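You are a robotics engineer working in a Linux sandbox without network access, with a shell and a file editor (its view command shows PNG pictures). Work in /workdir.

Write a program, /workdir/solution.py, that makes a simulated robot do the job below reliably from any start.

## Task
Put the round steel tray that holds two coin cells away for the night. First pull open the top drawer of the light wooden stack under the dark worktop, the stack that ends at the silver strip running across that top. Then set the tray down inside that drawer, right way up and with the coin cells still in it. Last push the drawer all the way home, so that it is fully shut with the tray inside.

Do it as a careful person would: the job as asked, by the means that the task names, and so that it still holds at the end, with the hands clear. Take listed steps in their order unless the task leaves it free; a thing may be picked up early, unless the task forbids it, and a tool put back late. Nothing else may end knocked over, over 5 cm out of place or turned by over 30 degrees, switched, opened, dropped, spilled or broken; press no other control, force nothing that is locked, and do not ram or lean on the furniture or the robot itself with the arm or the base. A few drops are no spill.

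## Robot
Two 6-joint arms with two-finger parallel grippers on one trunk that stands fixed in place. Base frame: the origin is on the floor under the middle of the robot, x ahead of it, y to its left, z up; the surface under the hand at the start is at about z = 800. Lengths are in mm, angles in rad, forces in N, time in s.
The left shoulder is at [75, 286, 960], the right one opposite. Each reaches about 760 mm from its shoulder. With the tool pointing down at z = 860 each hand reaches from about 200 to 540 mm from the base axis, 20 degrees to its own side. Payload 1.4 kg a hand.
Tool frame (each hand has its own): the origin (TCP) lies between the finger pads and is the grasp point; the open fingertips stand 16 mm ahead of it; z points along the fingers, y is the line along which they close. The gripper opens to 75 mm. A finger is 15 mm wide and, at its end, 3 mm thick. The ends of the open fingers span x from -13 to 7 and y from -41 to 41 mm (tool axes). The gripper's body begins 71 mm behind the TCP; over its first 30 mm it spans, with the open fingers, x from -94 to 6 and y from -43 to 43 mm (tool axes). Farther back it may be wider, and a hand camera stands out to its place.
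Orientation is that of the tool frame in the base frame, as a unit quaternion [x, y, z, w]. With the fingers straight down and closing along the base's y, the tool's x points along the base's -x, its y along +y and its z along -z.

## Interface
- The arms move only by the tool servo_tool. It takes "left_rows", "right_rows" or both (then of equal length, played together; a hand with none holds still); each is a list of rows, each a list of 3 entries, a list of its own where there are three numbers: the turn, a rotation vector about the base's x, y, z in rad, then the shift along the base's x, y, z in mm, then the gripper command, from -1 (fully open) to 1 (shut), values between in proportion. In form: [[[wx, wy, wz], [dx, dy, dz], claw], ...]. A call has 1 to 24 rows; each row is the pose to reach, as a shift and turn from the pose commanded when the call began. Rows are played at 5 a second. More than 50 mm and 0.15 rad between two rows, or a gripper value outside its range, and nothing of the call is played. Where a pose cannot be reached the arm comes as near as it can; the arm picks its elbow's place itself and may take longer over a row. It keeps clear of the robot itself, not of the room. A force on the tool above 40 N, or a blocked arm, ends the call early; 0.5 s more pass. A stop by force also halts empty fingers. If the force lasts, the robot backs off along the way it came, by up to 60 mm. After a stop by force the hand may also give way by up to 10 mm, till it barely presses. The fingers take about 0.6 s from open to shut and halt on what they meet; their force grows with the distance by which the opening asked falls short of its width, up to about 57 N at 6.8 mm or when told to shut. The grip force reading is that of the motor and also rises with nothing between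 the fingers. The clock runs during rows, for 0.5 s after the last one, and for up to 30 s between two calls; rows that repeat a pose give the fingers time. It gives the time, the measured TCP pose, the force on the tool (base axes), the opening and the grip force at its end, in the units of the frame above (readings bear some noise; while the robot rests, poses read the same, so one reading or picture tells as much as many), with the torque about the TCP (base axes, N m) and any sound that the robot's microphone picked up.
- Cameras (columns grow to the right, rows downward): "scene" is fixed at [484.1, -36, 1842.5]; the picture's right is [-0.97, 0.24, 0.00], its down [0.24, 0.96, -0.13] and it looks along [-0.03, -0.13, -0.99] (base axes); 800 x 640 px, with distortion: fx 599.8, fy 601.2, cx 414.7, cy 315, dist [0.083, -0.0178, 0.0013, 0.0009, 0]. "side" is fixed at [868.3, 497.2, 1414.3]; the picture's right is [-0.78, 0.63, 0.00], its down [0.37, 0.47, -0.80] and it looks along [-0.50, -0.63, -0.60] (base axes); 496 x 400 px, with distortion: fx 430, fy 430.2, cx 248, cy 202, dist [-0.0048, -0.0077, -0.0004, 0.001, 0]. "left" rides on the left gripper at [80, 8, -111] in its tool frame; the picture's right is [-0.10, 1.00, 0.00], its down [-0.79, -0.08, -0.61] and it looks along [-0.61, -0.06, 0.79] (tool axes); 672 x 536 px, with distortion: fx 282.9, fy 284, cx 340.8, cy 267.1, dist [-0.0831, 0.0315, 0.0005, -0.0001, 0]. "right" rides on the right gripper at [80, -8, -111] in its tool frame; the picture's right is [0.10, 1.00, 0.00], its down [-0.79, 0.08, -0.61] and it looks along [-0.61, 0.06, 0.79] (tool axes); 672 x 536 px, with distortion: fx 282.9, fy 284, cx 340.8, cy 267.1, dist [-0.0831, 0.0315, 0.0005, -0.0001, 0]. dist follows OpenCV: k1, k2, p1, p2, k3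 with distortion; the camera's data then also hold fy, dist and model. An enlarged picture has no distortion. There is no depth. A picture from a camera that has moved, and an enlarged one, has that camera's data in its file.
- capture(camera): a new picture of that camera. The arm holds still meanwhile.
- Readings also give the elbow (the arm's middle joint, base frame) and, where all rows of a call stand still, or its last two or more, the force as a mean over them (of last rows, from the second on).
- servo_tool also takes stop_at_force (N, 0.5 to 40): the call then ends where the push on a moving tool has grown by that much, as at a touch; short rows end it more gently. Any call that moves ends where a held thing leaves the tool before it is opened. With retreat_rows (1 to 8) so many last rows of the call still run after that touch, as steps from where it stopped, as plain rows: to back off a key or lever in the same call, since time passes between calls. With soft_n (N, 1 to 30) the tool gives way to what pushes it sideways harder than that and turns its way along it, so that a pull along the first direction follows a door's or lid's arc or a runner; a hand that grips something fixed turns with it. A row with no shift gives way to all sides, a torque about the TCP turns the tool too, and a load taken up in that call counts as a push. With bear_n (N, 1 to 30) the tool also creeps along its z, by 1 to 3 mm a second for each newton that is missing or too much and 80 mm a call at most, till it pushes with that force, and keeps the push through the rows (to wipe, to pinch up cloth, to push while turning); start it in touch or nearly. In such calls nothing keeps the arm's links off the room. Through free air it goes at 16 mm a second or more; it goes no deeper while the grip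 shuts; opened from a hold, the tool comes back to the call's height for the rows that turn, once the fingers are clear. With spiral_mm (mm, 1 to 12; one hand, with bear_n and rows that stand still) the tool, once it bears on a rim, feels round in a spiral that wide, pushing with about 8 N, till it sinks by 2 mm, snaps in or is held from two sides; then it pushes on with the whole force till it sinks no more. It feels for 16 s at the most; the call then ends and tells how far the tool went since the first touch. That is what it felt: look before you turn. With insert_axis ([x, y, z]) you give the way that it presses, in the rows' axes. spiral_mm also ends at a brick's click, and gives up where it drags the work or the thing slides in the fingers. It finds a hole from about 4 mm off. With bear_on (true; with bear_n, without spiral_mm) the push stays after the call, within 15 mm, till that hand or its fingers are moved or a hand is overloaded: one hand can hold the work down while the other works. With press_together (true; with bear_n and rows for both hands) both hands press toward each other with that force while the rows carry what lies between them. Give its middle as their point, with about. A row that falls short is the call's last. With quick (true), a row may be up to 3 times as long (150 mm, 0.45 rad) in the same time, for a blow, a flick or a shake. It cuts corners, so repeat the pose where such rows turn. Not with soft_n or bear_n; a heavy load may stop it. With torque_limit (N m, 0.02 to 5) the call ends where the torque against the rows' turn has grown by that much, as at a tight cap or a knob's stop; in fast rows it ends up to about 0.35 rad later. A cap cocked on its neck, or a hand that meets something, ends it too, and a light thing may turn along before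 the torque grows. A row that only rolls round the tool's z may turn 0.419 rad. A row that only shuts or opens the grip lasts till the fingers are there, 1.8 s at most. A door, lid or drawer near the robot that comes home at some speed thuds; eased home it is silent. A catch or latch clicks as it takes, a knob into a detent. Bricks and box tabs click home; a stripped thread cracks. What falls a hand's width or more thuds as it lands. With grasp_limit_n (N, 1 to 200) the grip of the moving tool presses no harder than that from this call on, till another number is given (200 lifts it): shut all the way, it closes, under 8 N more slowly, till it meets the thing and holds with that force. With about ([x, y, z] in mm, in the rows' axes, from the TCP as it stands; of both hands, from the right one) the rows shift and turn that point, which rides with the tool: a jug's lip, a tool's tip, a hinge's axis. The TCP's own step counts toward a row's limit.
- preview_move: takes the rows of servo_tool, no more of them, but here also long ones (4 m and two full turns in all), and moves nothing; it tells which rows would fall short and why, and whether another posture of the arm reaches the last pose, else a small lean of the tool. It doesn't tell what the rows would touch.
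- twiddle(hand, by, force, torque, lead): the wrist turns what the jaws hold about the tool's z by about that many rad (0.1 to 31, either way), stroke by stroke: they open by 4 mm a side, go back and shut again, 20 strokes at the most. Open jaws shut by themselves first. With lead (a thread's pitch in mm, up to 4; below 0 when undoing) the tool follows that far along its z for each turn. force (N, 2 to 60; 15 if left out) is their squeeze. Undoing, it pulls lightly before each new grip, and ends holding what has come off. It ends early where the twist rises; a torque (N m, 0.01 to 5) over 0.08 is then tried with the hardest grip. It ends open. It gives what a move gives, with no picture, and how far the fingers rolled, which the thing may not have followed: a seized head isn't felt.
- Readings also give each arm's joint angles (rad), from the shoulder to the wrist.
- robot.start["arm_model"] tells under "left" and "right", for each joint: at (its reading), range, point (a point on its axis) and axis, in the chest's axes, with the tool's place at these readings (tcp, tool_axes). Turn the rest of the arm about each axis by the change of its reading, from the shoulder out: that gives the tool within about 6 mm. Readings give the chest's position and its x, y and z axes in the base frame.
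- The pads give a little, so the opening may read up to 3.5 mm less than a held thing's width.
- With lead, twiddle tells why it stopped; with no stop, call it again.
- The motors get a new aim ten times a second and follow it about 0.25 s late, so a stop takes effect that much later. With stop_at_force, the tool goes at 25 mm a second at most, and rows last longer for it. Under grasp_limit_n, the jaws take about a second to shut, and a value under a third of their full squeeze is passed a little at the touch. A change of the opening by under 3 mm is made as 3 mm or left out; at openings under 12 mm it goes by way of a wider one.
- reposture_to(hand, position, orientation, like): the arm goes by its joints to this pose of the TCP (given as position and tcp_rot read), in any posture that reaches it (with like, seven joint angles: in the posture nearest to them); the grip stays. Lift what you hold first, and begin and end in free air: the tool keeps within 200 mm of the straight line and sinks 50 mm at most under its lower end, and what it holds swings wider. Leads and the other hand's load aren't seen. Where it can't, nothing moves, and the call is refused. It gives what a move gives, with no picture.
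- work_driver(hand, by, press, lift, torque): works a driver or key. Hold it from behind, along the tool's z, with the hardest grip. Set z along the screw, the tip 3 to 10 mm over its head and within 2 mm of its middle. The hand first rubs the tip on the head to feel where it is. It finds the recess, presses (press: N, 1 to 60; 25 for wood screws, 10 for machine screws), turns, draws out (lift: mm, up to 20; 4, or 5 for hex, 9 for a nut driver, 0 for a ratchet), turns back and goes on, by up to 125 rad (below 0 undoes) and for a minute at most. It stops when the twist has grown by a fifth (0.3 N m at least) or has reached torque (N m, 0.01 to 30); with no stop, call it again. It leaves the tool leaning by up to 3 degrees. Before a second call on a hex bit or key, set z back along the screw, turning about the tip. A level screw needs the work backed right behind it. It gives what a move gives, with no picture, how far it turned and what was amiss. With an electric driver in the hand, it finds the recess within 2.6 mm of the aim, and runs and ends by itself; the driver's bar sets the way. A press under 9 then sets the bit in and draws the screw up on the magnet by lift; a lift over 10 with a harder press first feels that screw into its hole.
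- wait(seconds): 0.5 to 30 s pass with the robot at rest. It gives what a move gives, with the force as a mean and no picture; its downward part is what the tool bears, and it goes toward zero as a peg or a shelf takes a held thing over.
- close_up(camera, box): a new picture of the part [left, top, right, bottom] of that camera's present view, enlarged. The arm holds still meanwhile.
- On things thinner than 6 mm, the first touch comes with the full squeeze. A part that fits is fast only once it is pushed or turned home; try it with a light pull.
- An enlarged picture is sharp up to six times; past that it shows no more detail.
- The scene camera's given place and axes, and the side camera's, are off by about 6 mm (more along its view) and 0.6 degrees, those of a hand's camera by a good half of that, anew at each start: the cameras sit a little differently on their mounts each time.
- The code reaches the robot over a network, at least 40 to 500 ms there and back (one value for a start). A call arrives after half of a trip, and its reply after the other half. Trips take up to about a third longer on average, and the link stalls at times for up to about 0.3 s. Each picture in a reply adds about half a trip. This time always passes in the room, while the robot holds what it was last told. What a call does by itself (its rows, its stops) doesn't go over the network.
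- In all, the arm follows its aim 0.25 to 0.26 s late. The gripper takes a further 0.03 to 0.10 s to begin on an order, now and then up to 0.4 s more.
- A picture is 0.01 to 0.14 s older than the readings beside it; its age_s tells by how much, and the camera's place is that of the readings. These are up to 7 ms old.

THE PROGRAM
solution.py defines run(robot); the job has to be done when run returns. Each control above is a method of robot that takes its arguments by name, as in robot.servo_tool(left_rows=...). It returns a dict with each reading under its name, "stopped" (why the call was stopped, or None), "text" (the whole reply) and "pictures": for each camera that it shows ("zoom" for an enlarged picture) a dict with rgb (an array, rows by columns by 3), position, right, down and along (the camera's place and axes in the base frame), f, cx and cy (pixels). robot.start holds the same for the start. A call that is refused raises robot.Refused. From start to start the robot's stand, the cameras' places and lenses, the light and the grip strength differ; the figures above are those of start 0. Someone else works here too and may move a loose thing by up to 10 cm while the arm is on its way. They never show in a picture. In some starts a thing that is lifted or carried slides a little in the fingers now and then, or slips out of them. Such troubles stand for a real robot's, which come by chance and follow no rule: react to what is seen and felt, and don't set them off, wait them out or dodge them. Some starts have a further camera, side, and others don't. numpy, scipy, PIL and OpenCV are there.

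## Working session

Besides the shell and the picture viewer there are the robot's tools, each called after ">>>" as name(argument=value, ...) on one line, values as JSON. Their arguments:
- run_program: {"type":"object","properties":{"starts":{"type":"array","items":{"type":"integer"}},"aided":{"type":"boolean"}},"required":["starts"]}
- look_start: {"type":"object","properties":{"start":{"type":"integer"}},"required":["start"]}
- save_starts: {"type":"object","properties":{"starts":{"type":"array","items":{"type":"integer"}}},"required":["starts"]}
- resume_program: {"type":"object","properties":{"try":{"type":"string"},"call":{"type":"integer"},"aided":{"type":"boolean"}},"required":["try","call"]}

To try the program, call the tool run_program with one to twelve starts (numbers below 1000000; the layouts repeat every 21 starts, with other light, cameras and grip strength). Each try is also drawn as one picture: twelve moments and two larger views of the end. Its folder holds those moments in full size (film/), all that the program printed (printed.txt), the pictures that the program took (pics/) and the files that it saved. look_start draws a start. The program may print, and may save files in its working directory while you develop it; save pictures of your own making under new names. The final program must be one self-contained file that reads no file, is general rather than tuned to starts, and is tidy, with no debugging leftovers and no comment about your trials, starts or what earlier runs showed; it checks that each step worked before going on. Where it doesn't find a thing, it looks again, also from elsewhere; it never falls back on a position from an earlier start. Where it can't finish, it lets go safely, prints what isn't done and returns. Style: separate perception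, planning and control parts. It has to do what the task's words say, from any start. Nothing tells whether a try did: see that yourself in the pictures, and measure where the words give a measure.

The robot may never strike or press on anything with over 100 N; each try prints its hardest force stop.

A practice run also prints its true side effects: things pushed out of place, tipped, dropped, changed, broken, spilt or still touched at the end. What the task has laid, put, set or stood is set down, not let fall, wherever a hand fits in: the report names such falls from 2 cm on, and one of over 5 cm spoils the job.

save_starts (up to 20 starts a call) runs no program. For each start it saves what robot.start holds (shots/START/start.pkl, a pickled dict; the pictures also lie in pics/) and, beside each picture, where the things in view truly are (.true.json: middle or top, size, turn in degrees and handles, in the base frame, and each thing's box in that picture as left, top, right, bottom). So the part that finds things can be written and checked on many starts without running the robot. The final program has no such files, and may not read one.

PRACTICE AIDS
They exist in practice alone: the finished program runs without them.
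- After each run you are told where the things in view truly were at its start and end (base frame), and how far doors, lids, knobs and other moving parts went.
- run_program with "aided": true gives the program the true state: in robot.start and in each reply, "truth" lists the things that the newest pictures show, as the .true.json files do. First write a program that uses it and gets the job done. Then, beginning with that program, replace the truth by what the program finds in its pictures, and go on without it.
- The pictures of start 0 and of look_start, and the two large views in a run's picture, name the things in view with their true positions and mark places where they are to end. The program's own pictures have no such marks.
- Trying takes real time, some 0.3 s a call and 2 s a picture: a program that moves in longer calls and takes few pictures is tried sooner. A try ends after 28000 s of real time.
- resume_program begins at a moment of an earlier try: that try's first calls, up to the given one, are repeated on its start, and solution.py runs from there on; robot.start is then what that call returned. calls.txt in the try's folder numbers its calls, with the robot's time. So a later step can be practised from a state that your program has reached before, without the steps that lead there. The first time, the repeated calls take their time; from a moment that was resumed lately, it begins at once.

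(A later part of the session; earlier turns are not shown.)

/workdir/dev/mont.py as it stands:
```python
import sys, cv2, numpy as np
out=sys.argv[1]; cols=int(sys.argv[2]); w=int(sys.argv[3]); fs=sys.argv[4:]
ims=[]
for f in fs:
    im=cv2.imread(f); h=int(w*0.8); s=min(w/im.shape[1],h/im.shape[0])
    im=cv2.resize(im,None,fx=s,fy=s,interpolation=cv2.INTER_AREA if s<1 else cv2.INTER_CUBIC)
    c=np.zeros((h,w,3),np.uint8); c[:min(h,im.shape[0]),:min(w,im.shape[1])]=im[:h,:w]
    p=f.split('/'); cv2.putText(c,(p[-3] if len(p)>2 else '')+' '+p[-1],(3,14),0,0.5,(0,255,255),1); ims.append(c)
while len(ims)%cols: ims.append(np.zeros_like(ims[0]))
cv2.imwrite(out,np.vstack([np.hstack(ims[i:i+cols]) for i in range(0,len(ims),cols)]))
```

>>> run_program(starts=[52,53,54,55,56,57,58,59,60,61,62,63])

```text
start 52: the program ran to its end; ended at 250 s after 154 calls; force stops 0; side effects: none; picture: runs/038_start52/film.png
truly, at the start (base frame, mm): left top drawer middle [720.0, 156.0, 635.0], slid to 0.0 (shut 0.0, open 360.0); steel parts dish middle [672.0, 177.0, 815.0], turned -45.0 degrees; 480 GB drive middle [498.0, 654.0, 805.0], turned -41.0 degrees; 8 GB memory module middle [417.0, 728.0, 803.0], turned -51.0 degrees; far left top drawer middle [390.0, 486.0, 635.0], slid to 0.0 (shut 0.0, open 360.0); antistatic pad middle [523.0, 679.0, 801.0], turned -45.0 degrees; used 120 GB drive middle [587.0, 580.0, 805.0], turned 41.0 degrees; laptop battery pack middle [557.0, 741.0, 811.0], turned -43.0 degrees
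truly, at the end (base frame, mm): left top drawer middle [720.0, 156.0, 635.0], slid to -0.0 (shut 0.0, open 360.0); steel parts dish middle [732.0, 126.0, 605.0], turned -77.0 degrees; 8 GB memory module middle [417.0, 728.0, 803.0], turned -51.0 degrees; 480 GB drive middle [498.0, 654.0, 805.0], turned -41.0 degrees; far left top drawer middle [390.0, 486.0, 635.0], slid to 0.0 (shut 0.0, open 360.0); antistatic pad middle [523.0, 679.0, 801.0], turned -45.0 degrees; used 120 GB drive middle [587.0, 580.0, 805.0], turned 41.0 degrees
truly, parts that move: left top drawer slides from 0 (shut) to 360 (open) mm: 0 at the start, 0 to 345.5 on the way, -0 at the end; far left top drawer slides from 0 (shut) to 360 (open) mm: 0 at the start, 0 to 0 on the way, 0 at the end; left second drawer slides from 0 (shut) to 360 (open) mm: 0 at the start, 0 to 0 on the way, 0 at the end

start 53: the program ran to its end; ended at 206 s after 159 calls; force stops 0; side effects: none; picture: runs/038_start53/film.png
truly, at the start (base frame, mm): left top drawer middle [651.0, -225.0, 635.0], slid to 0.0 (shut 0.0, open 360.0); steel parts dish middle [672.0, -177.0, 815.0], turned -135.0 degrees; cooling fan middle [335.0, -791.0, 814.0], turned to -0.0 degrees (shut 0.0, open 360.0); usb board middle [480.0, -727.0, 803.0], turned 84.0 degrees; clock battery middle [434.0, -806.0, 819.0], turned -130.0 degrees; clock battery lead middle [425.0, -835.0, 818.0]; opened laptop middle [288.0, -897.0, 814.0], turned -130.0 degrees
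truly, at the end (base frame, mm): left top drawer middle [651.0, -225.0, 635.0], slid to -0.0 (shut 0.0, open 360.0); steel parts dish middle [657.0, -249.0, 605.0], turned -98.0 degrees; cooling fan middle [335.0, -791.0, 814.0], turned to -0.0 degrees (shut 0.0, open 360.0); usb board middle [480.0, -727.0, 803.0], turned 84.0 degrees; clock battery middle [434.0, -806.0, 819.0], turned -130.0 degrees; opened laptop middle [288.0, -897.0, 814.0], turned -130.0 degrees
truly, parts that move: left top drawer slides from 0 (shut) to 360 (open) mm: 0 at the start, 0 to 346.1 on the way, -0 at the end; cooling fan turns from 0 (shut) to 360 (open) degrees: -0 at the start, -0 to -0 on the way, -0 at the end; far left top drawer slides from 0 (shut) to 360 (open) mm: 0 at the start, 0 to 0 on the way, 0 at the end; left second drawer slides from 0 (shut) to 360 (open) mm: 0 at the start, 0 to 0 on the way, 0 at the end; old laptop lid turns from 0 (shut) to 130 (open) degrees: -0 at the start, -0 to -0 on the way, -0 at the end

start 54: the program ran to its end; ended at 220 s after 160 calls; force stops 0; side effects: none; picture: runs/038_start54/film.png
truly, at the start (base frame, mm): left top drawer middle [720.0, 156.0, 635.0], slid to 0.0 (shut 0.0, open 360.0); steel parts dish middle [672.0, 177.0, 815.0], turned -45.0 degrees; 480 GB drive middle [498.0, 654.0, 805.0], turned -41.0 degrees; 8 GB memory module middle [417.0, 728.0, 803.0], turned -51.0 degrees; far left top drawer middle [390.0, 486.0, 635.0], slid to 0.0 (shut 0.0, open 360.0); antistatic pad middle [523.0, 679.0, 801.0], turned -45.0 degrees; used 120 GB drive middle [587.0, 580.0, 805.0], turned 41.0 degrees; laptop battery pack middle [557.0, 741.0, 811.0], turned -43.0 degrees
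truly, at the end (base frame, mm): left top drawer middle [720.0, 156.0, 635.0], slid to -0.0 (shut 0.0, open 360.0); steel parts dish middle [739.0, 170.0, 605.0], turned -76.0 degrees; 8 GB memory module middle [417.0, 728.0, 803.0], turned -51.0 degrees; 480 GB drive middle [498.0, 654.0, 805.0], turned -41.0 degrees; far left top drawer middle [390.0, 486.0, 635.0], slid to 0.0 (shut 0.0, open 360.0); antistatic pad middle [523.0, 679.0, 801.0], turned -45.0 degrees; used 120 GB drive middle [587.0, 580.0, 805.0], turned 41.0 degrees
truly, parts that move: left top drawer slides from 0 (shut) to 360 (open) mm: 0 at the start, 0 to 345.2 on the way, -0 at the end; far left top drawer slides from 0 (shut) to 360 (open) mm: 0 at the start, 0 to 0 on the way, 0 at the end; left second drawer slides from 0 (shut) to 360 (open) mm: 0 at the start, 0 to 0 on the way, 0 at the end

start 55: the program ran to its end; ended at 252 s after 152 calls; force stops 0; side effects: none; picture: runs/038_start55/film.png
truly, at the start (base frame, mm): left top drawer middle [651.0, -225.0, 635.0], slid to 0.0 (shut 0.0, open 360.0); steel parts dish middle [672.0, -177.0, 815.0], turned -135.0 degrees; cooling fan middle [335.0, -791.0, 814.0], turned to -0.0 degrees (shut 0.0, open 360.0); usb board middle [480.0, -727.0, 803.0], turned 84.0 degrees; clock battery middle [434.0, -806.0, 819.0], turned -130.0 degrees; clock battery lead middle [425.0, -835.0, 818.0]; opened laptop middle [288.0, -897.0, 814.0], turned -130.0 degrees
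truly, at the end (base frame, mm): left top drawer middle [651.0, -225.0, 635.0], slid to -0.0 (shut 0.0, open 360.0); steel parts dish middle [646.0, -253.0, 605.0], turned -100.0 degrees; cooling fan middle [335.0, -791.0, 814.0], turned to -0.0 degrees (shut 0.0, open 360.0); usb board middle [480.0, -727.0, 803.0], turned 84.0 degrees; clock battery middle [434.0, -806.0, 819.0], turned -130.0 degrees
truly, parts that move: left top drawer slides from 0 (shut) to 360 (open) mm: 0 at the start, 0 to 342.1 on the way, -0 at the end; cooling fan turns from 0 (shut) to 360 (open) degrees: -0 at the start, -0 to -0 on the way, -0 at the end; far left top drawer slides from 0 (shut) to 360 (open) mm: 0 at the start, 0 to 0 on the way, 0 at the end; left second drawer slides from 0 (shut) to 360 (open) mm: 0 at the start, 0 to 0 on the way, 0 at the end

start 56: the program ran to its end; ended at 203 s after 157 calls; force stops 0; side effects: none; picture: runs/038_start56/film.png
truly, at the start (base frame, mm): left top drawer middle [720.0, 156.0, 635.0], slid to 0.0 (shut 0.0, open 360.0); steel parts dish middle [672.0, 177.0, 815.0], turned -45.0 degrees; 480 GB drive middle [498.0, 654.0, 805.0], turned -41.0 degrees; 8 GB memory module middle [417.0, 728.0, 803.0], turned -51.0 degrees; far left top drawer middle [390.0, 486.0, 635.0], slid to 0.0 (shut 0.0, open 360.0); antistatic pad middle [523.0, 679.0, 801.0], turned -45.0 degrees; used 120 GB drive middle [587.0, 580.0, 805.0], turned 41.0 degrees
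truly, at the end (base frame, mm): left top drawer middle [720.0, 156.0, 635.0], slid to -0.0 (shut 0.0, open 360.0); steel parts dish middle [758.0, 147.0, 605.0], turned -80.0 degrees; 8 GB memory module middle [417.0, 728.0, 803.0], turned -51.0 degrees; 480 GB drive middle [498.0, 654.0, 805.0], turned -41.0 degrees; far left top drawer middle [390.0, 486.0, 635.0], slid to 0.0 (shut 0.0, open 360.0); antistatic pad middle [523.0, 679.0, 801.0], turned -45.0 degrees; used 120 GB drive middle [587.0, 580.0, 805.0], turned 41.0 degrees
truly, parts that move: left top drawer slides from 0 (shut) to 360 (open) mm: 0 at the start, 0 to 343 on the way, -0 at the end; far left top drawer slides from 0 (shut) to 360 (open) mm: 0 at the start, 0 to 0 on the way, 0 at the end; left second drawer slides from 0 (shut) to 360 (open) mm: 0 at the start, 0 to 0 on the way, 0 at the end

start 57: the program ran to its end; ended at 208 s after 150 calls; force stops 0; side effects: none; picture: runs/038_start57/film.png
truly, at the start (base frame, mm): left top drawer middle [651.0, -225.0, 635.0], slid to 0.0 (shut 0.0, open 360.0); steel parts dish middle [672.0, -177.0, 815.0], turned -135.0 degrees; cooling fan middle [335.0, -791.0, 814.0], turned to -0.0 degrees (shut 0.0, open 360.0); usb board middle [480.0, -727.0, 803.0], turned 84.0 degrees; clock battery middle [434.0, -806.0, 819.0], turned -130.0 degrees; clock battery lead middle [425.0, -835.0, 818.0]; opened laptop middle [288.0, -897.0, 814.0], turned -130.0 degrees
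truly, at the end (base frame, mm): left top drawer middle [651.0, -225.0, 635.0], slid to -0.0 (shut 0.0, open 360.0); steel parts dish middle [647.0, -238.0, 605.0], turned -107.0 degrees; cooling fan middle [335.0, -791.0, 814.0], turned to -0.0 degrees (shut 0.0, open 360.0); usb board middle [480.0, -727.0, 803.0], turned 84.0 degrees; clock battery middle [434.0, -806.0, 819.0], turned -130.0 degrees; opened laptop middle [288.0, -897.0, 814.0], turned -130.0 degrees
truly, parts that move: left top drawer slides from 0 (shut) to 360 (open) mm: 0 at the start, 0 to 343.3 on the way, -0 at the end; cooling fan turns from 0 (shut) to 360 (open) degrees: -0 at the start, -0 to -0 on the way, -0 at the end; far left top drawer slides from 0 (shut) to 360 (open) mm: 0 at the start, 0 to 0 on the way, 0 at the end; left second drawer slides from 0 (shut) to 360 (open) mm: 0 at the start, 0 to 0 on the way, 0 at the end

start 58: the program ran to its end; ended at 194 s after 149 calls; force stops 0; side effects: none; picture: runs/038_start58/film.png
truly, at the start (base frame, mm): left top drawer middle [720.0, 156.0, 635.0], slid to 0.0 (shut 0.0, open 360.0); steel parts dish middle [672.0, 177.0, 815.0], turned -45.0 degrees; 480 GB drive middle [498.0, 654.0, 805.0], turned -41.0 degrees; 8 GB memory module middle [417.0, 728.0, 803.0], turned -51.0 degrees; far left top drawer middle [390.0, 486.0, 635.0], slid to 0.0 (shut 0.0, open 360.0); antistatic pad middle [523.0, 679.0, 801.0], turned -45.0 degrees; used 120 GB drive middle [587.0, 580.0, 805.0], turned 41.0 degrees
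truly, at the end (base frame, mm): left top drawer middle [720.0, 156.0, 635.0], slid to -0.0 (shut 0.0, open 360.0); steel parts dish middle [762.0, 153.0, 605.0], turned -85.0 degrees; 8 GB memory module middle [417.0, 728.0, 803.0], turned -51.0 degrees; 480 GB drive middle [498.0, 654.0, 805.0], turned -41.0 degrees; far left top drawer middle [390.0, 486.0, 635.0], slid to 0.0 (shut 0.0, open 360.0); antistatic pad middle [523.0, 679.0, 801.0], turned -45.0 degrees; used 120 GB drive middle [587.0, 580.0, 805.0], turned 41.0 degrees
truly, parts that move: left top drawer slides from 0 (shut) to 360 (open) mm: 0 at the start, 0 to 343.7 on the way, -0 at the end; far left top drawer slides from 0 (shut) to 360 (open) mm: 0 at the start, 0 to 0 on the way, 0 at the end; left second drawer slides from 0 (shut) to 360 (open) mm: 0 at the start, 0 to 0 on the way, 0 at the end

start 59: the program ran to its end; ended at 196 s after 150 calls; force stops 0; side effects: none; picture: runs/038_start59/film.png
truly, at the start (base frame, mm): left top drawer middle [651.0, -225.0, 635.0], slid to 0.0 (shut 0.0, open 360.0); steel parts dish middle [672.0, -177.0, 815.0], turned -135.0 degrees; cooling fan middle [335.0, -791.0, 814.0], turned to -0.0 degrees (shut 0.0, open 360.0); usb board middle [480.0, -727.0, 803.0], turned 84.0 degrees; clock battery middle [434.0, -806.0, 819.0], turned -130.0 degrees; clock battery lead middle [425.0, -835.0, 818.0]; opened laptop middle [288.0, -897.0, 814.0], turned -130.0 degrees
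truly, at the end (base frame, mm): left top drawer middle [651.0, -225.0, 635.0], slid to -0.0 (shut 0.0, open 360.0); steel parts dish middle [654.0, -251.0, 605.0], turned -104.0 degrees; cooling fan middle [335.0, -791.0, 814.0], turned to -0.0 degrees (shut 0.0, open 360.0); usb board middle [480.0, -727.0, 803.0], turned 84.0 degrees; clock battery middle [434.0, -806.0, 819.0], turned -130.0 degrees
truly, parts that move: left top drawer slides from 0 (shut) to 360 (open) mm: 0 at the start, 0 to 344.7 on the way, -0 at the end; cooling fan turns from 0 (shut) to 360 (open) degrees: -0 at the start, -0 to -0 on the way, -0 at the end; far left top drawer slides from 0 (shut) to 360 (open) mm: 0 at the start, 0 to 0 on the way, 0 at the end; left second drawer slides from 0 (shut) to 360 (open) mm: 0 at the start, 0 to 0 on the way, 0 at the end; old laptop lid turns from 0 (shut) to 130 (open) degrees: -0 at the start, -0 to -0 on the way, -0 at the end

start 60: the program ran to its end; ended at 251 s after 156 calls; force stops 0; side effects: none; picture: runs/038_start60/film.png
truly, at the start (base frame, mm): left top drawer middle [651.0, -225.0, 635.0], slid to 0.0 (shut 0.0, open 360.0); steel parts dish middle [672.0, -177.0, 815.0], turned -135.0 degrees; cooling fan middle [335.0, -791.0, 814.0], turned to -0.0 degrees (shut 0.0, open 360.0); usb board middle [480.0, -727.0, 803.0], turned 84.0 degrees; clock battery middle [434.0, -806.0, 819.0], turned -130.0 degrees; clock battery lead middle [425.0, -835.0, 818.0]
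truly, at the end (base frame, mm): left top drawer middle [651.0, -225.0, 635.0], slid to -0.0 (shut 0.0, open 360.0); steel parts dish middle [661.0, -250.0, 605.0], turned -101.0 degrees; cooling fan middle [335.0, -791.0, 814.0], turned to -0.0 degrees (shut 0.0, open 360.0); usb board middle [480.0, -727.0, 803.0], turned 84.0 degrees; clock battery middle [434.0, -806.0, 819.0], turned -130.0 degrees
truly, parts that move: left top drawer slides from 0 (shut) to 360 (open) mm: 0 at the start, 0 to 344.3 on the way, -0 at the end; cooling fan turns from 0 (shut) to 360 (open) degrees: -0 at the start, -0 to -0 on the way, -0 at the end; far left top drawer slides from 0 (shut) to 360 (open) mm: 0 at the start, 0 to 0 on the way, 0 at the end; left second drawer slides from 0 (shut) to 360 (open) mm: 0 at the start, 0 to 0 on the way, 0 at the end; old laptop lid turns from 0 (shut) to 130 (open) degrees: -0 at the start, -0 to -0 on the way, -0 at the end

start 61: the program ran to its end; ended at 198 s after 162 calls; force stops 0; side effects: none; picture: runs/038_start61/film.png
truly, at the start (base frame, mm): left top drawer middle [651.0, -225.0, 635.0], slid to 0.0 (shut 0.0, open 360.0); steel parts dish middle [672.0, -177.0, 815.0], turned -135.0 degrees; coin cell middle [661.0, -187.0, 816.0], turned -135.0 degrees; coin cell middle [682.0, -166.0, 816.0], turned -135.0 degrees
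truly, at the end (base frame, mm): left top drawer middle [651.0, -225.0, 635.0], slid to -0.0 (shut 0.0, open 360.0); steel parts dish middle [646.0, -248.0, 605.0], turned -102.0 degrees; cooling fan middle [335.0, -791.0, 814.0], turned to -0.0 degrees (shut 0.0, open 360.0); usb board middle [480.0, -727.0, 803.0], turned 84.0 degrees; clock battery middle [433.0, -806.0, 819.0], turned -130.0 degrees; opened laptop middle [288.0, -897.0, 814.0], turned -130.0 degrees
truly, parts that move: left top drawer slides from 0 (shut) to 360 (open) mm: 0 at the start, 0 to 344.5 on the way, -0 at the end; cooling fan turns from 0 (shut) to 360 (open) degrees: -0 at the start, -0 to -0 on the way, -0 at the end; far left top drawer slides from 0 (shut) to 360 (open) mm: 0 at the start, 0 to 0 on the way, 0 at the end; left second drawer slides from 0 (shut) to 360 (open) mm: 0 at the start, 0 to 0 on the way, 0 at the end; old laptop lid turns from 0 (shut) to 130 (open) degrees: -0 at the start, -0 to -0 on the way, -0 at the end

start 62: the program ran to its end; ended at 204 s after 149 calls; force stops 0; side effects: none; picture: runs/038_start62/film.png
truly, at the start (base frame, mm): left top drawer middle [651.0, -225.0, 635.0], slid to 0.0 (shut 0.0, open 360.0); steel parts dish middle [672.0, -177.0, 815.0], turned -135.0 degrees; coin cell middle [661.0, -187.0, 816.0], turned -135.0 degrees; coin cell middle [682.0, -166.0, 816.0], turned -135.0 degrees
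truly, at the end (base frame, mm): left top drawer middle [651.0, -225.0, 635.0], slid to -0.0 (shut 0.0, open 360.0); steel parts dish middle [650.0, -270.0, 605.0], turned -106.0 degrees; cooling fan middle [335.0, -791.0, 814.0], turned to -0.0 degrees (shut 0.0, open 360.0); usb board middle [480.0, -727.0, 803.0], turned 84.0 degrees; clock battery middle [433.0, -806.0, 819.0], turned -130.0 degrees
truly, parts that move: left top drawer slides from 0 (shut) to 360 (open) mm: 0 at the start, 0 to 341.6 on the way, -0 at the end; cooling fan turns from 0 (shut) to 360 (open) degrees: -0 at the start, -0 to -0 on the way, -0 at the end; far left top drawer slides from 0 (shut) to 360 (open) mm: 0 at the start, 0 to 0 on the way, 0 at the end; left second drawer slides from 0 (shut) to 360 (open) mm: 0 at the start, 0 to 0 on the way, 0 at the end

start 63: the program ran to its end; ended at 203 s after 145 calls; force stops 0; side effects: none; picture: runs/038_start63/film.png
truly, at the start (base frame, mm): left top drawer middle [687.0, -260.0, 635.0], slid to 0.0 (shut 0.0, open 360.0); steel parts dish middle [707.0, -212.0, 815.0], turned -135.0 degrees; coin cell middle [697.0, -223.0, 816.0], turned -135.0 degrees; coin cell middle [718.0, -202.0, 816.0], turned -135.0 degrees
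truly, at the end (base frame, mm): left top drawer middle [687.0, -260.0, 635.0], slid to -0.0 (shut 0.0, open 360.0); steel parts dish middle [679.0, -275.0, 605.0], turned -101.0 degrees; cooling fan middle [370.0, -826.0, 814.0], turned to -0.0 degrees (shut 0.0, open 360.0)
truly, parts that move: left top drawer slides from 0 (shut) to 360 (open) mm: 0 at the start, 0 to 341.6 on the way, -0 at the end; cooling fan turns from 0 (shut) to 360 (open) degrees: -0 at the start, -0 to -0 on the way, -0 at the end; far left top drawer slides from 0 (shut) to 360 (open) mm: 0 at the start, 0 to 0 on the way, 0 at the end; left second drawer slides from 0 (shut) to 360 (open) mm: 0 at the start, 0 to 0 on the way, 0 at the end; old laptop lid turns from 0 (shut) to 130 (open) degrees: -0 at the start, -0 to -0 on the way, -0 at the end
```

>>> run_program(starts=[1008,2311,7777,15013,31416,64208,100003,271828,404040,555557,730021,999331])

```text
start 1008: the program ran to its end; ended at 189 s after 142 calls; force stops 0; side effects: none; picture: runs/039_start1008/film.png
truly, at the start (base frame, mm): left top drawer middle [687.0, -260.0, 635.0], slid to 0.0 (shut 0.0, open 360.0); steel parts dish middle [707.0, -212.0, 815.0], turned -135.0 degrees; coin cell middle [697.0, -223.0, 816.0], turned -135.0 degrees; coin cell middle [718.0, -202.0, 816.0], turned -135.0 degrees
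truly, at the end (base frame, mm): left top drawer middle [687.0, -260.0, 635.0], slid to -0.0 (shut 0.0, open 360.0); steel parts dish middle [681.0, -287.0, 605.0], turned -98.0 degrees; cooling fan middle [370.0, -826.0, 814.0], turned to -0.0 degrees (shut 0.0, open 360.0)
truly, parts that move: left top drawer slides from 0 (shut) to 360 (open) mm: 0 at the start, 0 to 342.2 on the way, -0 at the end; cooling fan turns from 0 (shut) to 360 (open) degrees: -0 at the start, -0 to -0 on the way, -0 at the end; far left top drawer slides from 0 (shut) to 360 (open) mm: 0 at the start, 0 to 0 on the way, 0 at the end; left second drawer slides from 0 (shut) to 360 (open) mm: 0 at the start, 0 to 0 on the way, 0 at the end; old laptop lid turns from 0 (shut) to 130 (open) degrees: -0 at the start, -0 to -0 on the way, -0 at the end

start 2311: the program ran to its end; ended at 214 s after 159 calls; force stops 0; side effects: none; picture: runs/039_start2311/film.png
truly, at the start (base frame, mm): left top drawer middle [720.0, 156.0, 635.0], slid to 0.0 (shut 0.0, open 360.0); steel parts dish middle [672.0, 177.0, 815.0], turned -45.0 degrees; 480 GB drive middle [499.0, 654.0, 805.0], turned -41.0 degrees; 8 GB memory module middle [417.0, 728.0, 803.0], turned -51.0 degrees; far left top drawer middle [391.0, 485.0, 635.0], slid to 0.0 (shut 0.0, open 360.0); antistatic pad middle [523.0, 679.0, 801.0], turned -45.0 degrees; used 120 GB drive middle [587.0, 580.0, 805.0], turned 41.0 degrees; laptop battery pack middle [557.0, 741.0, 811.0], turned -43.0 degrees
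truly, at the end (base frame, mm): left top drawer middle [720.0, 156.0, 635.0], slid to -0.0 (shut 0.0, open 360.0); steel parts dish middle [736.0, 137.0, 605.0], turned -81.0 degrees; far left top drawer middle [391.0, 485.0, 635.0], slid to 0.0 (shut 0.0, open 360.0); antistatic pad middle [523.0, 679.0, 801.0], turned -45.0 degrees; used 120 GB drive middle [587.0, 580.0, 805.0], turned 41.0 degrees
truly, parts that move: left top drawer slides from 0 (shut) to 360 (open) mm: 0 at the start, 0 to 335 on the way, -0 at the end; far left top drawer slides from 0 (shut) to 360 (open) mm: 0 at the start, 0 to 0 on the way, 0 at the end; left second drawer slides from 0 (shut) to 360 (open) mm: 0 at the start, 0 to 0 on the way, 0 at the end

start 7777: the program ran to its end; ended at 201 s after 157 calls; force stops 0; side effects: none; picture: runs/039_start7777/film.png
truly, at the start (base frame, mm): left top drawer middle [720.0, 156.0, 635.0], slid to 0.0 (shut 0.0, open 360.0); steel parts dish middle [672.0, 177.0, 815.0], turned -45.0 degrees; 480 GB drive middle [498.0, 654.0, 805.0], turned -41.0 degrees; 8 GB memory module middle [417.0, 728.0, 803.0], turned -51.0 degrees; far left top drawer middle [390.0, 486.0, 635.0], slid to 0.0 (shut 0.0, open 360.0); antistatic pad middle [523.0, 679.0, 801.0], turned -45.0 degrees; used 120 GB drive middle [587.0, 580.0, 805.0], turned 41.0 degrees; laptop battery pack middle [557.0, 741.0, 811.0], turned -43.0 degrees
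truly, at the end (base frame, mm): left top drawer middle [720.0, 156.0, 635.0], slid to -0.0 (shut 0.0, open 360.0); steel parts dish middle [734.0, 149.0, 605.0], turned -76.0 degrees; far left top drawer middle [390.0, 486.0, 635.0], slid to 0.0 (shut 0.0, open 360.0); antistatic pad middle [523.0, 679.0, 801.0], turned -45.0 degrees
truly, parts that move: left top drawer slides from 0 (shut) to 360 (open) mm: 0 at the start, 0 to 335.6 on the way, -0 at the end; far left top drawer slides from 0 (shut) to 360 (open) mm: 0 at the start, 0 to 0 on the way, 0 at the end; left second drawer slides from 0 (shut) to 360 (open) mm: 0 at the start, 0 to 0 on the way, 0 at the end

start 15013: the program ran to its end; ended at 200 s after 156 calls; force stops 0; side effects: none; picture: runs/039_start15013/film.png
truly, at the start (base frame, mm): left top drawer middle [651.0, -225.0, 635.0], slid to 0.0 (shut 0.0, open 360.0); steel parts dish middle [672.0, -177.0, 815.0], turned -135.0 degrees; cooling fan middle [335.0, -791.0, 814.0], turned to -0.0 degrees (shut 0.0, open 360.0); usb board middle [480.0, -727.0, 803.0], turned 84.0 degrees; clock battery middle [434.0, -806.0, 819.0], turned -130.0 degrees; clock battery lead middle [425.0, -835.0, 818.0]
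truly, at the end (base frame, mm): left top drawer middle [651.0, -225.0, 635.0], slid to -0.0 (shut 0.0, open 360.0); steel parts dish middle [662.0, -248.0, 605.0], turned -104.0 degrees; cooling fan middle [335.0, -791.0, 814.0], turned to -0.0 degrees (shut 0.0, open 360.0); usb board middle [480.0, -727.0, 803.0], turned 84.0 degrees; opened laptop middle [288.0, -897.0, 814.0], turned -130.0 degrees
truly, parts that move: left top drawer slides from 0 (shut) to 360 (open) mm: 0 at the start, 0 to 341.3 on the way, -0 at the end; cooling fan turns from 0 (shut) to 360 (open) degrees: -0 at the start, -0 to -0 on the way, -0 at the end; far left top drawer slides from 0 (shut) to 360 (open) mm: 0 at the start, 0 to 0 on the way, 0 at the end; left second drawer slides from 0 (shut) to 360 (open) mm: 0 at the start, 0 to 0 on the way, 0 at the end

start 31416: the program ran to its end; ended at 228 s after 150 calls; force stops 0; side effects: none; picture: runs/039_start31416/film.png
truly, at the start (base frame, mm): left top drawer middle [687.0, -260.0, 635.0], slid to 0.0 (shut 0.0, open 360.0); steel parts dish middle [707.0, -212.0, 815.0], turned -135.0 degrees; coin cell middle [697.0, -223.0, 816.0], turned -135.0 degrees; coin cell middle [718.0, -201.0, 816.0], turned -135.0 degrees
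truly, at the end (base frame, mm): left top drawer middle [687.0, -260.0, 635.0], slid to -0.0 (shut 0.0, open 360.0); steel parts dish middle [712.0, -288.0, 605.0], turned -95.0 degrees; cooling fan middle [370.0, -826.0, 814.0], turned to -0.0 degrees (shut 0.0, open 360.0)
truly, parts that move: left top drawer slides from 0 (shut) to 360 (open) mm: 0 at the start, 0 to 342.1 on the way, -0 at the end; cooling fan turns from 0 (shut) to 360 (open) degrees: -0 at the start, -0 to -0 on the way, -0 at the end; far left top drawer slides from 0 (shut) to 360 (open) mm: 0 at the start, 0 to 0 on the way, 0 at the end; left second drawer slides from 0 (shut) to 360 (open) mm: 0 at the start, 0 to 0 on the way, 0 at the end; old laptop lid turns from 0 (shut) to 130 (open) degrees: -0 at the start, -0 to -0 on the way, -0 at the end

start 64208: the program ran to its end; ended at 415 s after 266 calls; force stops 0; side effects: coin cell tipped; coin cell was pushed out of place; coin cell was pushed out of place; screw dish was dropped, not set down; picture: runs/039_start64208/film.png
truly, at the start (base frame, mm): left top drawer middle [651.0, -225.0, 635.0], slid to 0.0 (shut 0.0, open 360.0); steel parts dish middle [672.0, -177.0, 815.0], turned -135.0 degrees; cooling fan middle [335.0, -791.0, 814.0], turned to -0.0 degrees (shut 0.0, open 360.0); usb board middle [480.0, -727.0, 803.0], turned 84.0 degrees; clock battery middle [434.0, -806.0, 819.0], turned -130.0 degrees; clock battery lead middle [425.0, -835.0, 818.0]; opened laptop middle [288.0, -897.0, 814.0], turned -130.0 degrees
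truly, at the end (base frame, mm): left top drawer middle [408.0, 19.0, 635.0], slid to 344.3 (shut 0.0, open 360.0); steel parts dish middle [466.0, -140.0, 605.0], turned 28.0 degrees; left top drawer top [451.0, -24.0, 590.0], turned -135.0 degrees; cooling fan middle [335.0, -791.0, 814.0], turned to -0.0 degrees (shut 0.0, open 360.0); usb board middle [480.0, -727.0, 803.0], turned 84.0 degrees; clock battery middle [434.0, -806.0, 819.0], turned -130.0 degrees; opened laptop middle [288.0, -897.0, 814.0], turned -130.0 degrees
truly, parts that move: left top drawer slides from 0 (shut) to 360 (open) mm: 0 at the start, 0 to 344.3 on the way, 344.3 at the end; cooling fan turns from 0 (shut) to 360 (open) degrees: -0 at the start, -0 to -0 on the way, -0 at the end; far left top drawer slides from 0 (shut) to 360 (open) mm: 0 at the start, 0 to 0 on the way, 0 at the end; left second drawer slides from 0 (shut) to 360 (open) mm: 0 at the start, 0 to 0 on the way, 0 at the end
Gave up, as the tray could not be set into the drawer. Not done: the tray is not in the drawer; the drawer is not shut on the tray.

start 100003: the program ran to its end; ended at 216 s after 161 calls; force stops 0; side effects: none; picture: runs/039_start100003/film.png
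truly, at the start (base frame, mm): left top drawer middle [720.0, 156.0, 635.0], slid to 0.0 (shut 0.0, open 360.0); steel parts dish middle [672.0, 177.0, 815.0], turned -45.0 degrees; 480 GB drive middle [499.0, 654.0, 805.0], turned -41.0 degrees; 8 GB memory module middle [417.0, 728.0, 803.0], turned -51.0 degrees; far left top drawer middle [391.0, 485.0, 635.0], slid to 0.0 (shut 0.0, open 360.0); antistatic pad middle [523.0, 679.0, 801.0], turned -45.0 degrees; used 120 GB drive middle [587.0, 580.0, 805.0], turned 41.0 degrees; laptop battery pack middle [557.0, 741.0, 811.0], turned -43.0 degrees
truly, at the end (base frame, mm): left top drawer middle [720.0, 156.0, 635.0], slid to -0.0 (shut 0.0, open 360.0); steel parts dish middle [729.0, 147.0, 605.0], turned -81.0 degrees; 8 GB memory module middle [417.0, 728.0, 803.0], turned -51.0 degrees; 480 GB drive middle [499.0, 654.0, 805.0], turned -41.0 degrees; far left top drawer middle [391.0, 485.0, 635.0], slid to 0.0 (shut 0.0, open 360.0); antistatic pad middle [523.0, 679.0, 801.0], turned -45.0 degrees; used 120 GB drive middle [587.0, 580.0, 805.0], turned 41.0 degrees
truly, parts that move: left top drawer slides from 0 (shut) to 360 (open) mm: 0 at the start, 0 to 339.7 on the way, -0 at the end; far left top drawer slides from 0 (shut) to 360 (open) mm: 0 at the start, 0 to 0 on the way, 0 at the end; left second drawer slides from 0 (shut) to 360 (open) mm: 0 at the start, 0 to 0 on the way, 0 at the end

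start 271828: the program ran to its end; ended at 211 s after 154 calls; force stops 0; side effects: none; picture: runs/039_start271828/film.png
truly, at the start (base frame, mm): left top drawer middle [720.0, 156.0, 635.0], slid to 0.0 (shut 0.0, open 360.0); steel parts dish middle [672.0, 177.0, 815.0], turned -45.0 degrees; 480 GB drive middle [499.0, 654.0, 805.0], turned -41.0 degrees; 8 GB memory module middle [417.0, 728.0, 803.0], turned -51.0 degrees; antistatic pad middle [523.0, 679.0, 801.0], turned -45.0 degrees; used 120 GB drive middle [587.0, 580.0, 805.0], turned 41.0 degrees; far left top drawer middle [391.0, 485.0, 635.0], slid to 0.0 (shut 0.0, open 360.0)
truly, at the end (base frame, mm): left top drawer middle [720.0, 156.0, 635.0], slid to -0.0 (shut 0.0, open 360.0); steel parts dish middle [747.0, 156.0, 605.0], turned -79.0 degrees; 8 GB memory module middle [417.0, 728.0, 803.0], turned -51.0 degrees; 480 GB drive middle [499.0, 654.0, 805.0], turned -41.0 degrees; far left top drawer middle [391.0, 485.0, 635.0], slid to 0.0 (shut 0.0, open 360.0); antistatic pad middle [523.0, 679.0, 801.0], turned -45.0 degrees; used 120 GB drive middle [587.0, 580.0, 805.0], turned 41.0 degrees
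truly, parts that move: left top drawer slides from 0 (shut) to 360 (open) mm: 0 at the start, 0 to 341.7 on the way, -0 at the end; far left top drawer slides from 0 (shut) to 360 (open) mm: 0 at the start, 0 to 0 on the way, 0 at the end; left second drawer slides from 0 (shut) to 360 (open) mm: 0 at the start, 0 to 0 on the way, 0 at the end

start 404040: the program ran to its end; ended at 222 s after 145 calls; force stops 0; side effects: none; picture: runs/039_start404040/film.png
truly, at the start (base frame, mm): left top drawer middle [687.0, -260.0, 635.0], slid to 0.0 (shut 0.0, open 360.0); steel parts dish middle [707.0, -212.0, 815.0], turned -135.0 degrees; cooling fan middle [370.0, -826.0, 814.0], turned to -0.0 degrees (shut 0.0, open 360.0); usb board middle [516.0, -762.0, 803.0], turned 84.0 degrees
truly, at the end (base frame, mm): left top drawer middle [687.0, -260.0, 635.0], slid to -0.0 (shut 0.0, open 360.0); steel parts dish middle [685.0, -257.0, 605.0], turned -98.0 degrees; cooling fan middle [370.0, -826.0, 814.0], turned to -0.0 degrees (shut 0.0, open 360.0)
truly, parts that move: left top drawer slides from 0 (shut) to 360 (open) mm: 0 at the start, 0 to 336.1 on the way, -0 at the end; cooling fan turns from 0 (shut) to 360 (open) degrees: -0 at the start, -0 to -0 on the way, -0 at the end; far left top drawer slides from 0 (shut) to 360 (open) mm: 0 at the start, 0 to 0 on the way, 0 at the end; left second drawer slides from 0 (shut) to 360 (open) mm: 0 at the start, 0 to 0 on the way, 0 at the end

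start 555557: the program ran to its end; ended at 241 s after 155 calls; force stops 0; side effects: none; picture: runs/039_start555557/film.png
truly, at the start (base frame, mm): left top drawer middle [651.0, -225.0, 635.0], slid to 0.0 (shut 0.0, open 360.0); steel parts dish middle [672.0, -177.0, 815.0], turned -135.0 degrees; cooling fan middle [335.0, -791.0, 814.0], turned to -0.0 degrees (shut 0.0, open 360.0); usb board middle [480.0, -727.0, 803.0], turned 84.0 degrees; clock battery middle [434.0, -806.0, 819.0], turned -130.0 degrees; clock battery lead middle [425.0, -835.0, 818.0]; opened laptop middle [288.0, -897.0, 814.0], turned -130.0 degrees
truly, at the end (base frame, mm): left top drawer middle [651.0, -225.0, 635.0], slid to -0.0 (shut 0.0, open 360.0); steel parts dish middle [641.0, -228.0, 605.0], turned -107.0 degrees; cooling fan middle [335.0, -791.0, 814.0], turned to -0.0 degrees (shut 0.0, open 360.0); usb board middle [480.0, -727.0, 803.0], turned 84.0 degrees; clock battery middle [434.0, -806.0, 819.0], turned -130.0 degrees; opened laptop middle [288.0, -897.0, 814.0], turned -130.0 degrees
truly, parts that move: left top drawer slides from 0 (shut) to 360 (open) mm: 0 at the start, 0 to 343.4 on the way, -0 at the end; cooling fan turns from 0 (shut) to 360 (open) degrees: -0 at the start, -0 to -0 on the way, -0 at the end; far left top drawer slides from 0 (shut) to 360 (open) mm: 0 at the start, 0 to 0 on the way, 0 at the end; left second drawer slides from 0 (shut) to 360 (open) mm: 0 at the start, 0 to 0 on the way, 0 at the end

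start 730021: the program ran to its end; ended at 235 s after 156 calls; force stops 0; side effects: none; picture: runs/039_start730021/film.png
truly, at the start (base frame, mm): left top drawer middle [651.0, -225.0, 635.0], slid to 0.0 (shut 0.0, open 360.0); steel parts dish middle [672.0, -177.0, 815.0], turned -135.0 degrees; coin cell middle [661.0, -187.0, 816.0], turned -135.0 degrees; coin cell middle [682.0, -166.0, 816.0], turned -135.0 degrees
truly, at the end (base frame, mm): left top drawer middle [651.0, -225.0, 635.0], slid to -0.0 (shut 0.0, open 360.0); steel parts dish middle [644.0, -253.0, 605.0], turned -104.0 degrees; usb board middle [480.0, -727.0, 803.0], turned 84.0 degrees; opened laptop middle [288.0, -897.0, 814.0], turned -130.0 degrees
truly, parts that move: left top drawer slides from 0 (shut) to 360 (open) mm: 0 at the start, 0 to 341.7 on the way, -0 at the end; far left top drawer slides from 0 (shut) to 360 (open) mm: 0 at the start, 0 to 0 on the way, 0 at the end; left second drawer slides from 0 (shut) to 360 (open) mm: 0 at the start, 0 to 0 on the way, 0 at the end; old laptop lid turns from 0 (shut) to 130 (open) degrees: -0 at the start, -0 to -0 on the way, -0 at the end

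start 999331: the program ran to its end; ended at 241 s after 180 calls; force stops 0; side effects: none; picture: runs/039_start999331/film.png
truly, at the start (base frame, mm): left top drawer middle [720.0, 156.0, 635.0], slid to 0.0 (shut 0.0, open 360.0); steel parts dish middle [672.0, 177.0, 815.0], turned -45.0 degrees; 480 GB drive middle [498.0, 654.0, 805.0], turned -41.0 degrees; 8 GB memory module middle [417.0, 728.0, 803.0], turned -51.0 degrees; far left top drawer middle [390.0, 486.0, 635.0], slid to 0.0 (shut 0.0, open 360.0); antistatic pad middle [523.0, 679.0, 801.0], turned -45.0 degrees; used 120 GB drive middle [587.0, 580.0, 805.0], turned 41.0 degrees; laptop battery pack middle [557.0, 741.0, 811.0], turned -43.0 degrees
truly, at the end (base frame, mm): left top drawer middle [720.0, 156.0, 635.0], slid to -0.0 (shut 0.0, open 360.0); steel parts dish middle [757.0, 150.0, 605.0], turned -55.0 degrees; 8 GB memory module middle [417.0, 728.0, 803.0], turned -51.0 degrees; 480 GB drive middle [498.0, 654.0, 805.0], turned -41.0 degrees; far left top drawer middle [390.0, 486.0, 635.0], slid to 0.0 (shut 0.0, open 360.0); antistatic pad middle [523.0, 679.0, 801.0], turned -45.0 degrees; used 120 GB drive middle [587.0, 580.0, 805.0], turned 41.0 degrees
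truly, parts that move: left top drawer slides from 0 (shut) to 360 (open) mm: 0 at the start, 0 to 341.8 on the way, -0 at the end; far left top drawer slides from 0 (shut) to 360 (open) mm: 0 at the start, 0 to 0 on the way, 0 at the end; left second drawer slides from 0 (shut) to 360 (open) mm: 0 at the start, 0 to 0 on the way, 0 at the end
Not confirmed: fewer than two coin cells could be made out in the tray.
```

View /workdir/runs/039_start64208/film.png

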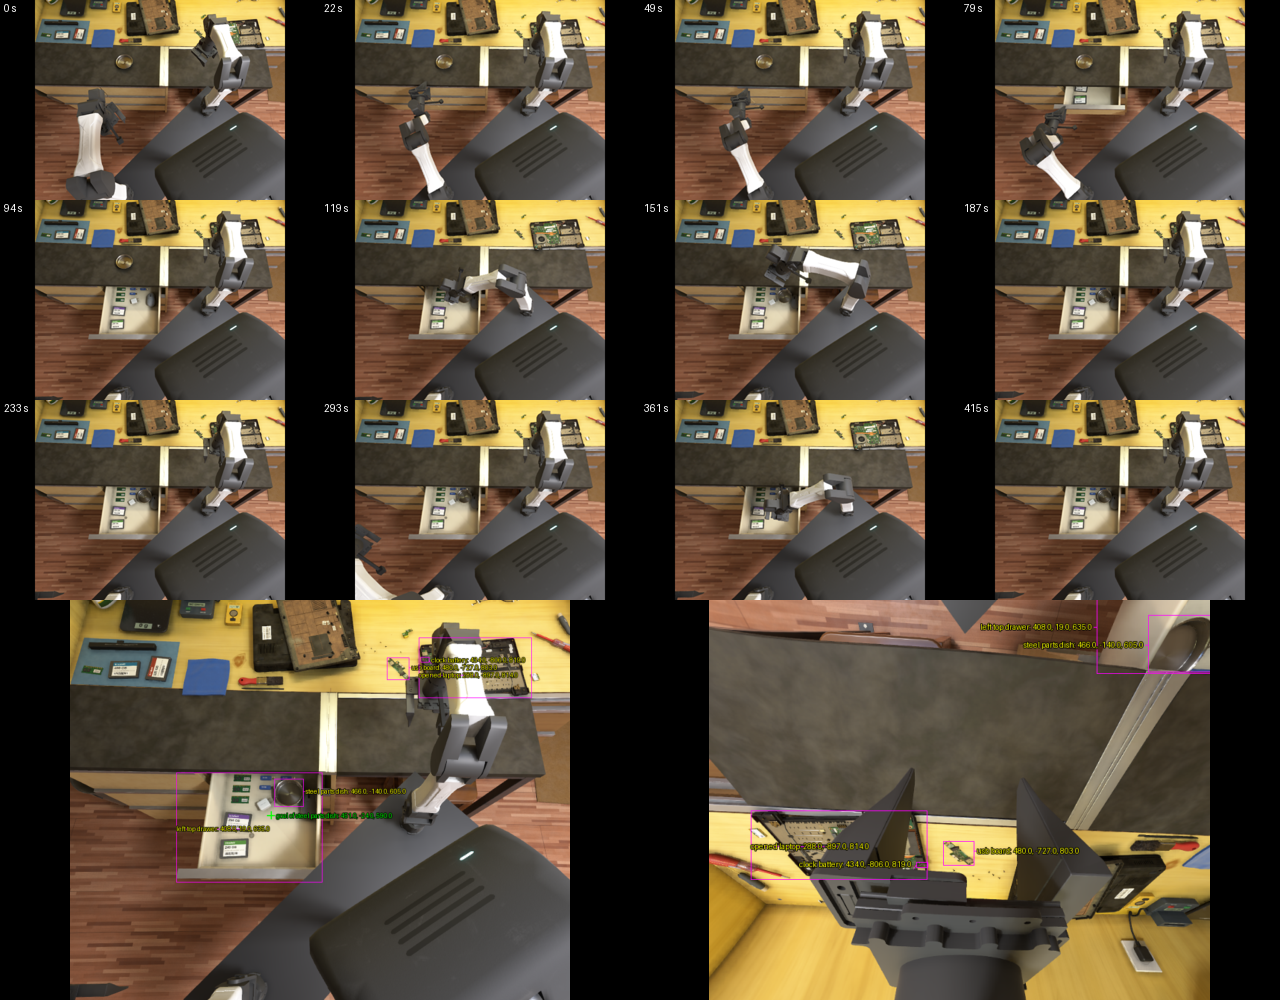

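```bash
cd /workdir; cp solution.py dev/sol_039.py; cp -r src dev/src_039; d=runs/039_start64208; awk '$1>=68 && $1<=112 {printf "%s %s %s; ", $1,$2,substr($4,1,3)}' $d/calls.txt; echo; ls $d/pics/*.png | xargs -n1 basename | head -24 | tr '\n' ' '; python3 dev/mont.py /tmp/m.png 4 400 $(ls $d/pics/*_right.png | sed -n '2,9p')
```

```text
68 83.3 ser; 69 85.3 ser; 70 86.1 ser; 71 87.5 ser; 72 88.9 ser; 73 90.5 ser; 74 93.8 ser; 75 93.9 cap; 76 94.1 cap; 77 99.8 ser; 78 99.8 cap; 79 101.6 ser; 80 102.4 ser; 81 103.2 ser; 82 103.2 cap; 83 104.6 ser; 84 105.4 ser; 85 106.2 ser; 86 106.3 cap; 87 107.4 ser; 88 108.2 ser; 89 109.0 ser; 90 110.4 ser; 91 112.0 ser; 92 113.2 ser; 93 114.8 ser; 94 115.5 ser; 95 118.8 ser; 96 119.7 ser; 97 121.1 ser; 98 122.3 ser; 99 123.7 ser; 100 124.9 ser; 101 128.5 ser; 102 128.6 cap; 103 130.7 ser; 104 130.8 cap; 105 132.2 ser; 106 132.2 cap; 107 133.8 ser; 108 134.6 ser; 109 140.0 ser; 110 141.8 ser; 111 141.8 cap; 112 142.0 cap; 
000_left.png 000_right.png 000_scene.png 000_side.png 003_scene.png 007_left.png 009_left.png 089_scene.png 090_scene.png 093_right.png 097_right.png 102_right.png 121_right.png 123_right.png 125_right.png 131_scene.png 132_side.png 134_left.png 138_right.png 141_left.png 145_right.png 151_right.png 153_right.png 155_right.png xargs: basename: terminated by signal 13
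```

View /tmp/m.png

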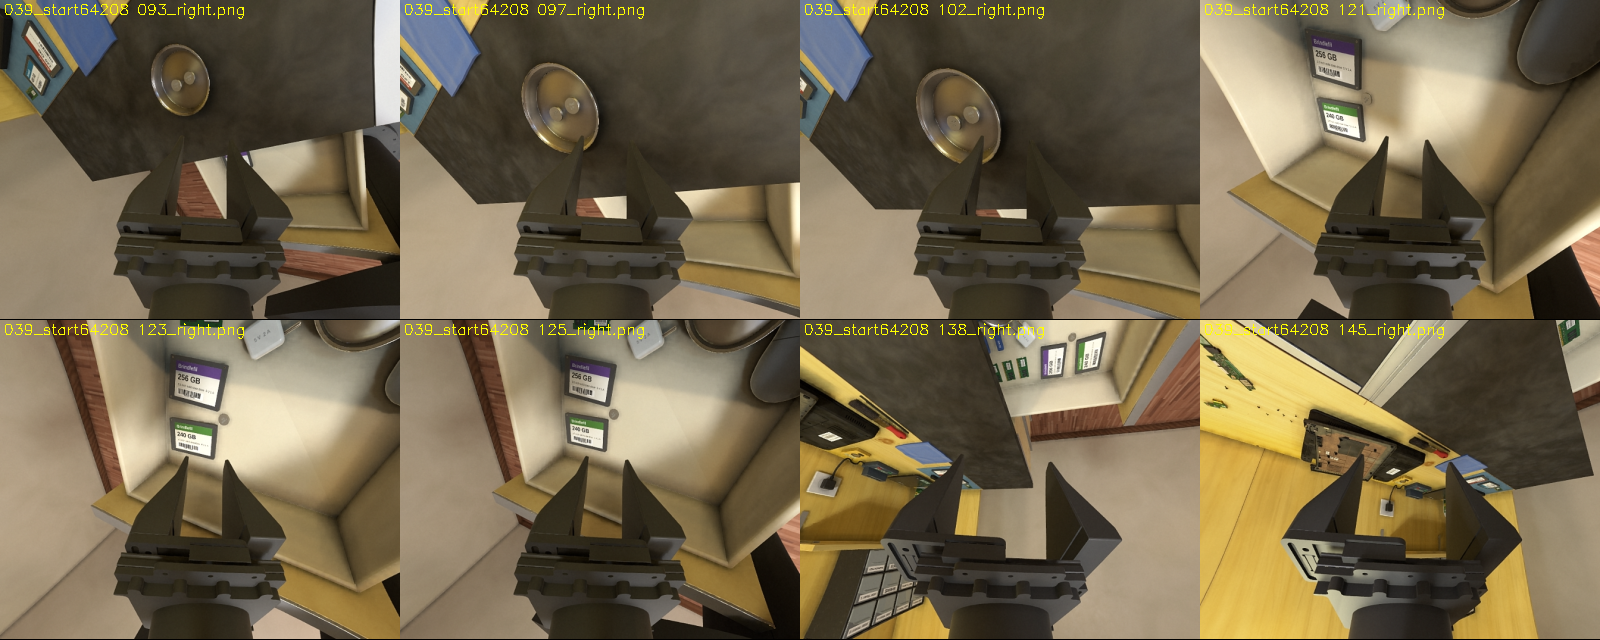

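```bash
cd /workdir; cat > solution.py <<'E'
import numpy as np
def run(robot):
    s=robot.start
    print(s['time_s'],s['right_position'],s['right_finger_gap'],s['right_grasp_force'],s['right_contact_force'],s['stopped'])
    print([l for l in s['text'].split('\n') if 'heard' in l or 'row' in l])
    r=robot.capture(camera='right')
    t=r.get('truth') or []
    t=t['things'] if isinstance(t,dict) else t
    print([(x['name'],x['centre'],x.get('tilt')) for x in t if 'dish' in x['name'] or 'cell' in x['name']])
E
```

```text
(no output)
```

>>> resume_program(try="039_start64208", call=94, aided=true)

```text
start 64208: the program ran to its end; ended at 116 s after 1 calls; force stops 0; side effects: screw dish is still touched; picture: runs/040_start64208/film.png
truly, at the start (base frame, mm): left top drawer middle [651.0, -225.0, 635.0], slid to 0.0 (shut 0.0, open 360.0); steel parts dish middle [672.0, -177.0, 815.0], turned -135.0 degrees; cooling fan middle [335.0, -791.0, 814.0], turned to -0.0 degrees (shut 0.0, open 360.0); usb board middle [480.0, -727.0, 803.0], turned 84.0 degrees; clock battery middle [434.0, -806.0, 819.0], turned -130.0 degrees; clock battery lead middle [425.0, -835.0, 818.0]; opened laptop middle [288.0, -897.0, 814.0], turned -130.0 degrees
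truly, at the end (base frame, mm): left top drawer middle [408.0, 19.0, 635.0], slid to 344.2 (shut 0.0, open 360.0); steel parts dish middle [657.0, -181.0, 847.0], turned -136.0 degrees; left top drawer top [451.0, -24.0, 590.0], turned -135.0 degrees; coin cell middle [647.0, -192.0, 848.0], turned -136.0 degrees; coin cell middle [668.0, -171.0, 848.0], turned -136.0 degrees; nylon spudger middle [761.0, -309.0, 802.0], turned -134.0 degrees; dust brush middle [785.0, -325.0, 808.0], turned -131.0 degrees; usb stick middle [578.0, -123.0, 594.0], turned -135.0 degrees; usb stick middle [521.0, -180.0, 594.0], turned -135.0 degrees; usb stick middle [550.0, -95.0, 594.0], turned -135.0 degrees; 4 GB memory module middle [649.0, -52.0, 591.0], turned -135.0 degrees; plug charger middle [493.0, -67.0, 602.0], turned -115.0 degrees; computer mouse middle [415.0, -159.0, 609.0], turned -130.0 degrees; 4 GB memory module middle [617.0, -21.0, 591.0], turned -135.0 degrees; microfibre cloth middle [934.0, -195.0, 803.0], its own corners [[932.0, -87.0, 803.0], [830.0, -194.0, 803.0], [935.0, -299.0, 803.0], [1037.0, -191.0, 803.0]], 100% lying open; 2 GB memory module middle [585.0, 11.0, 591.0], turned -135.0 degrees
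truly, parts that move: left top drawer slides from 0 (shut) to 360 (open) mm: 0 at the start, 0 to 344.2 on the way, 344.2 at the end; cooling fan turns from 0 (shut) to 360 (open) degrees: -0 at the start, -0 to -0 on the way, -0 at the end; far left top drawer slides from 0 (shut) to 360 (open) mm: 0 at the start, 0 to 0 on the way, 0 at the end; left second drawer slides from 0 (shut) to 360 (open) mm: 0 at the start, 0 to 0 on the way, 0 at the end; old laptop lid turns from 0 (shut) to 130 (open) degrees: -0 at the start, -0 to -0 on the way, -0 at the end
115.5 [611.1, -197.0, 856.6] 3.8 53.4 [-3.7, -0.7, -3.9] None
[]
[('steel parts dish', [657.0, -181.0, 847.0], 0), ('coin cell', [647.0, -192.0, 848.0], 0), ('coin cell', [668.0, -171.0, 848.0], 0)]
```

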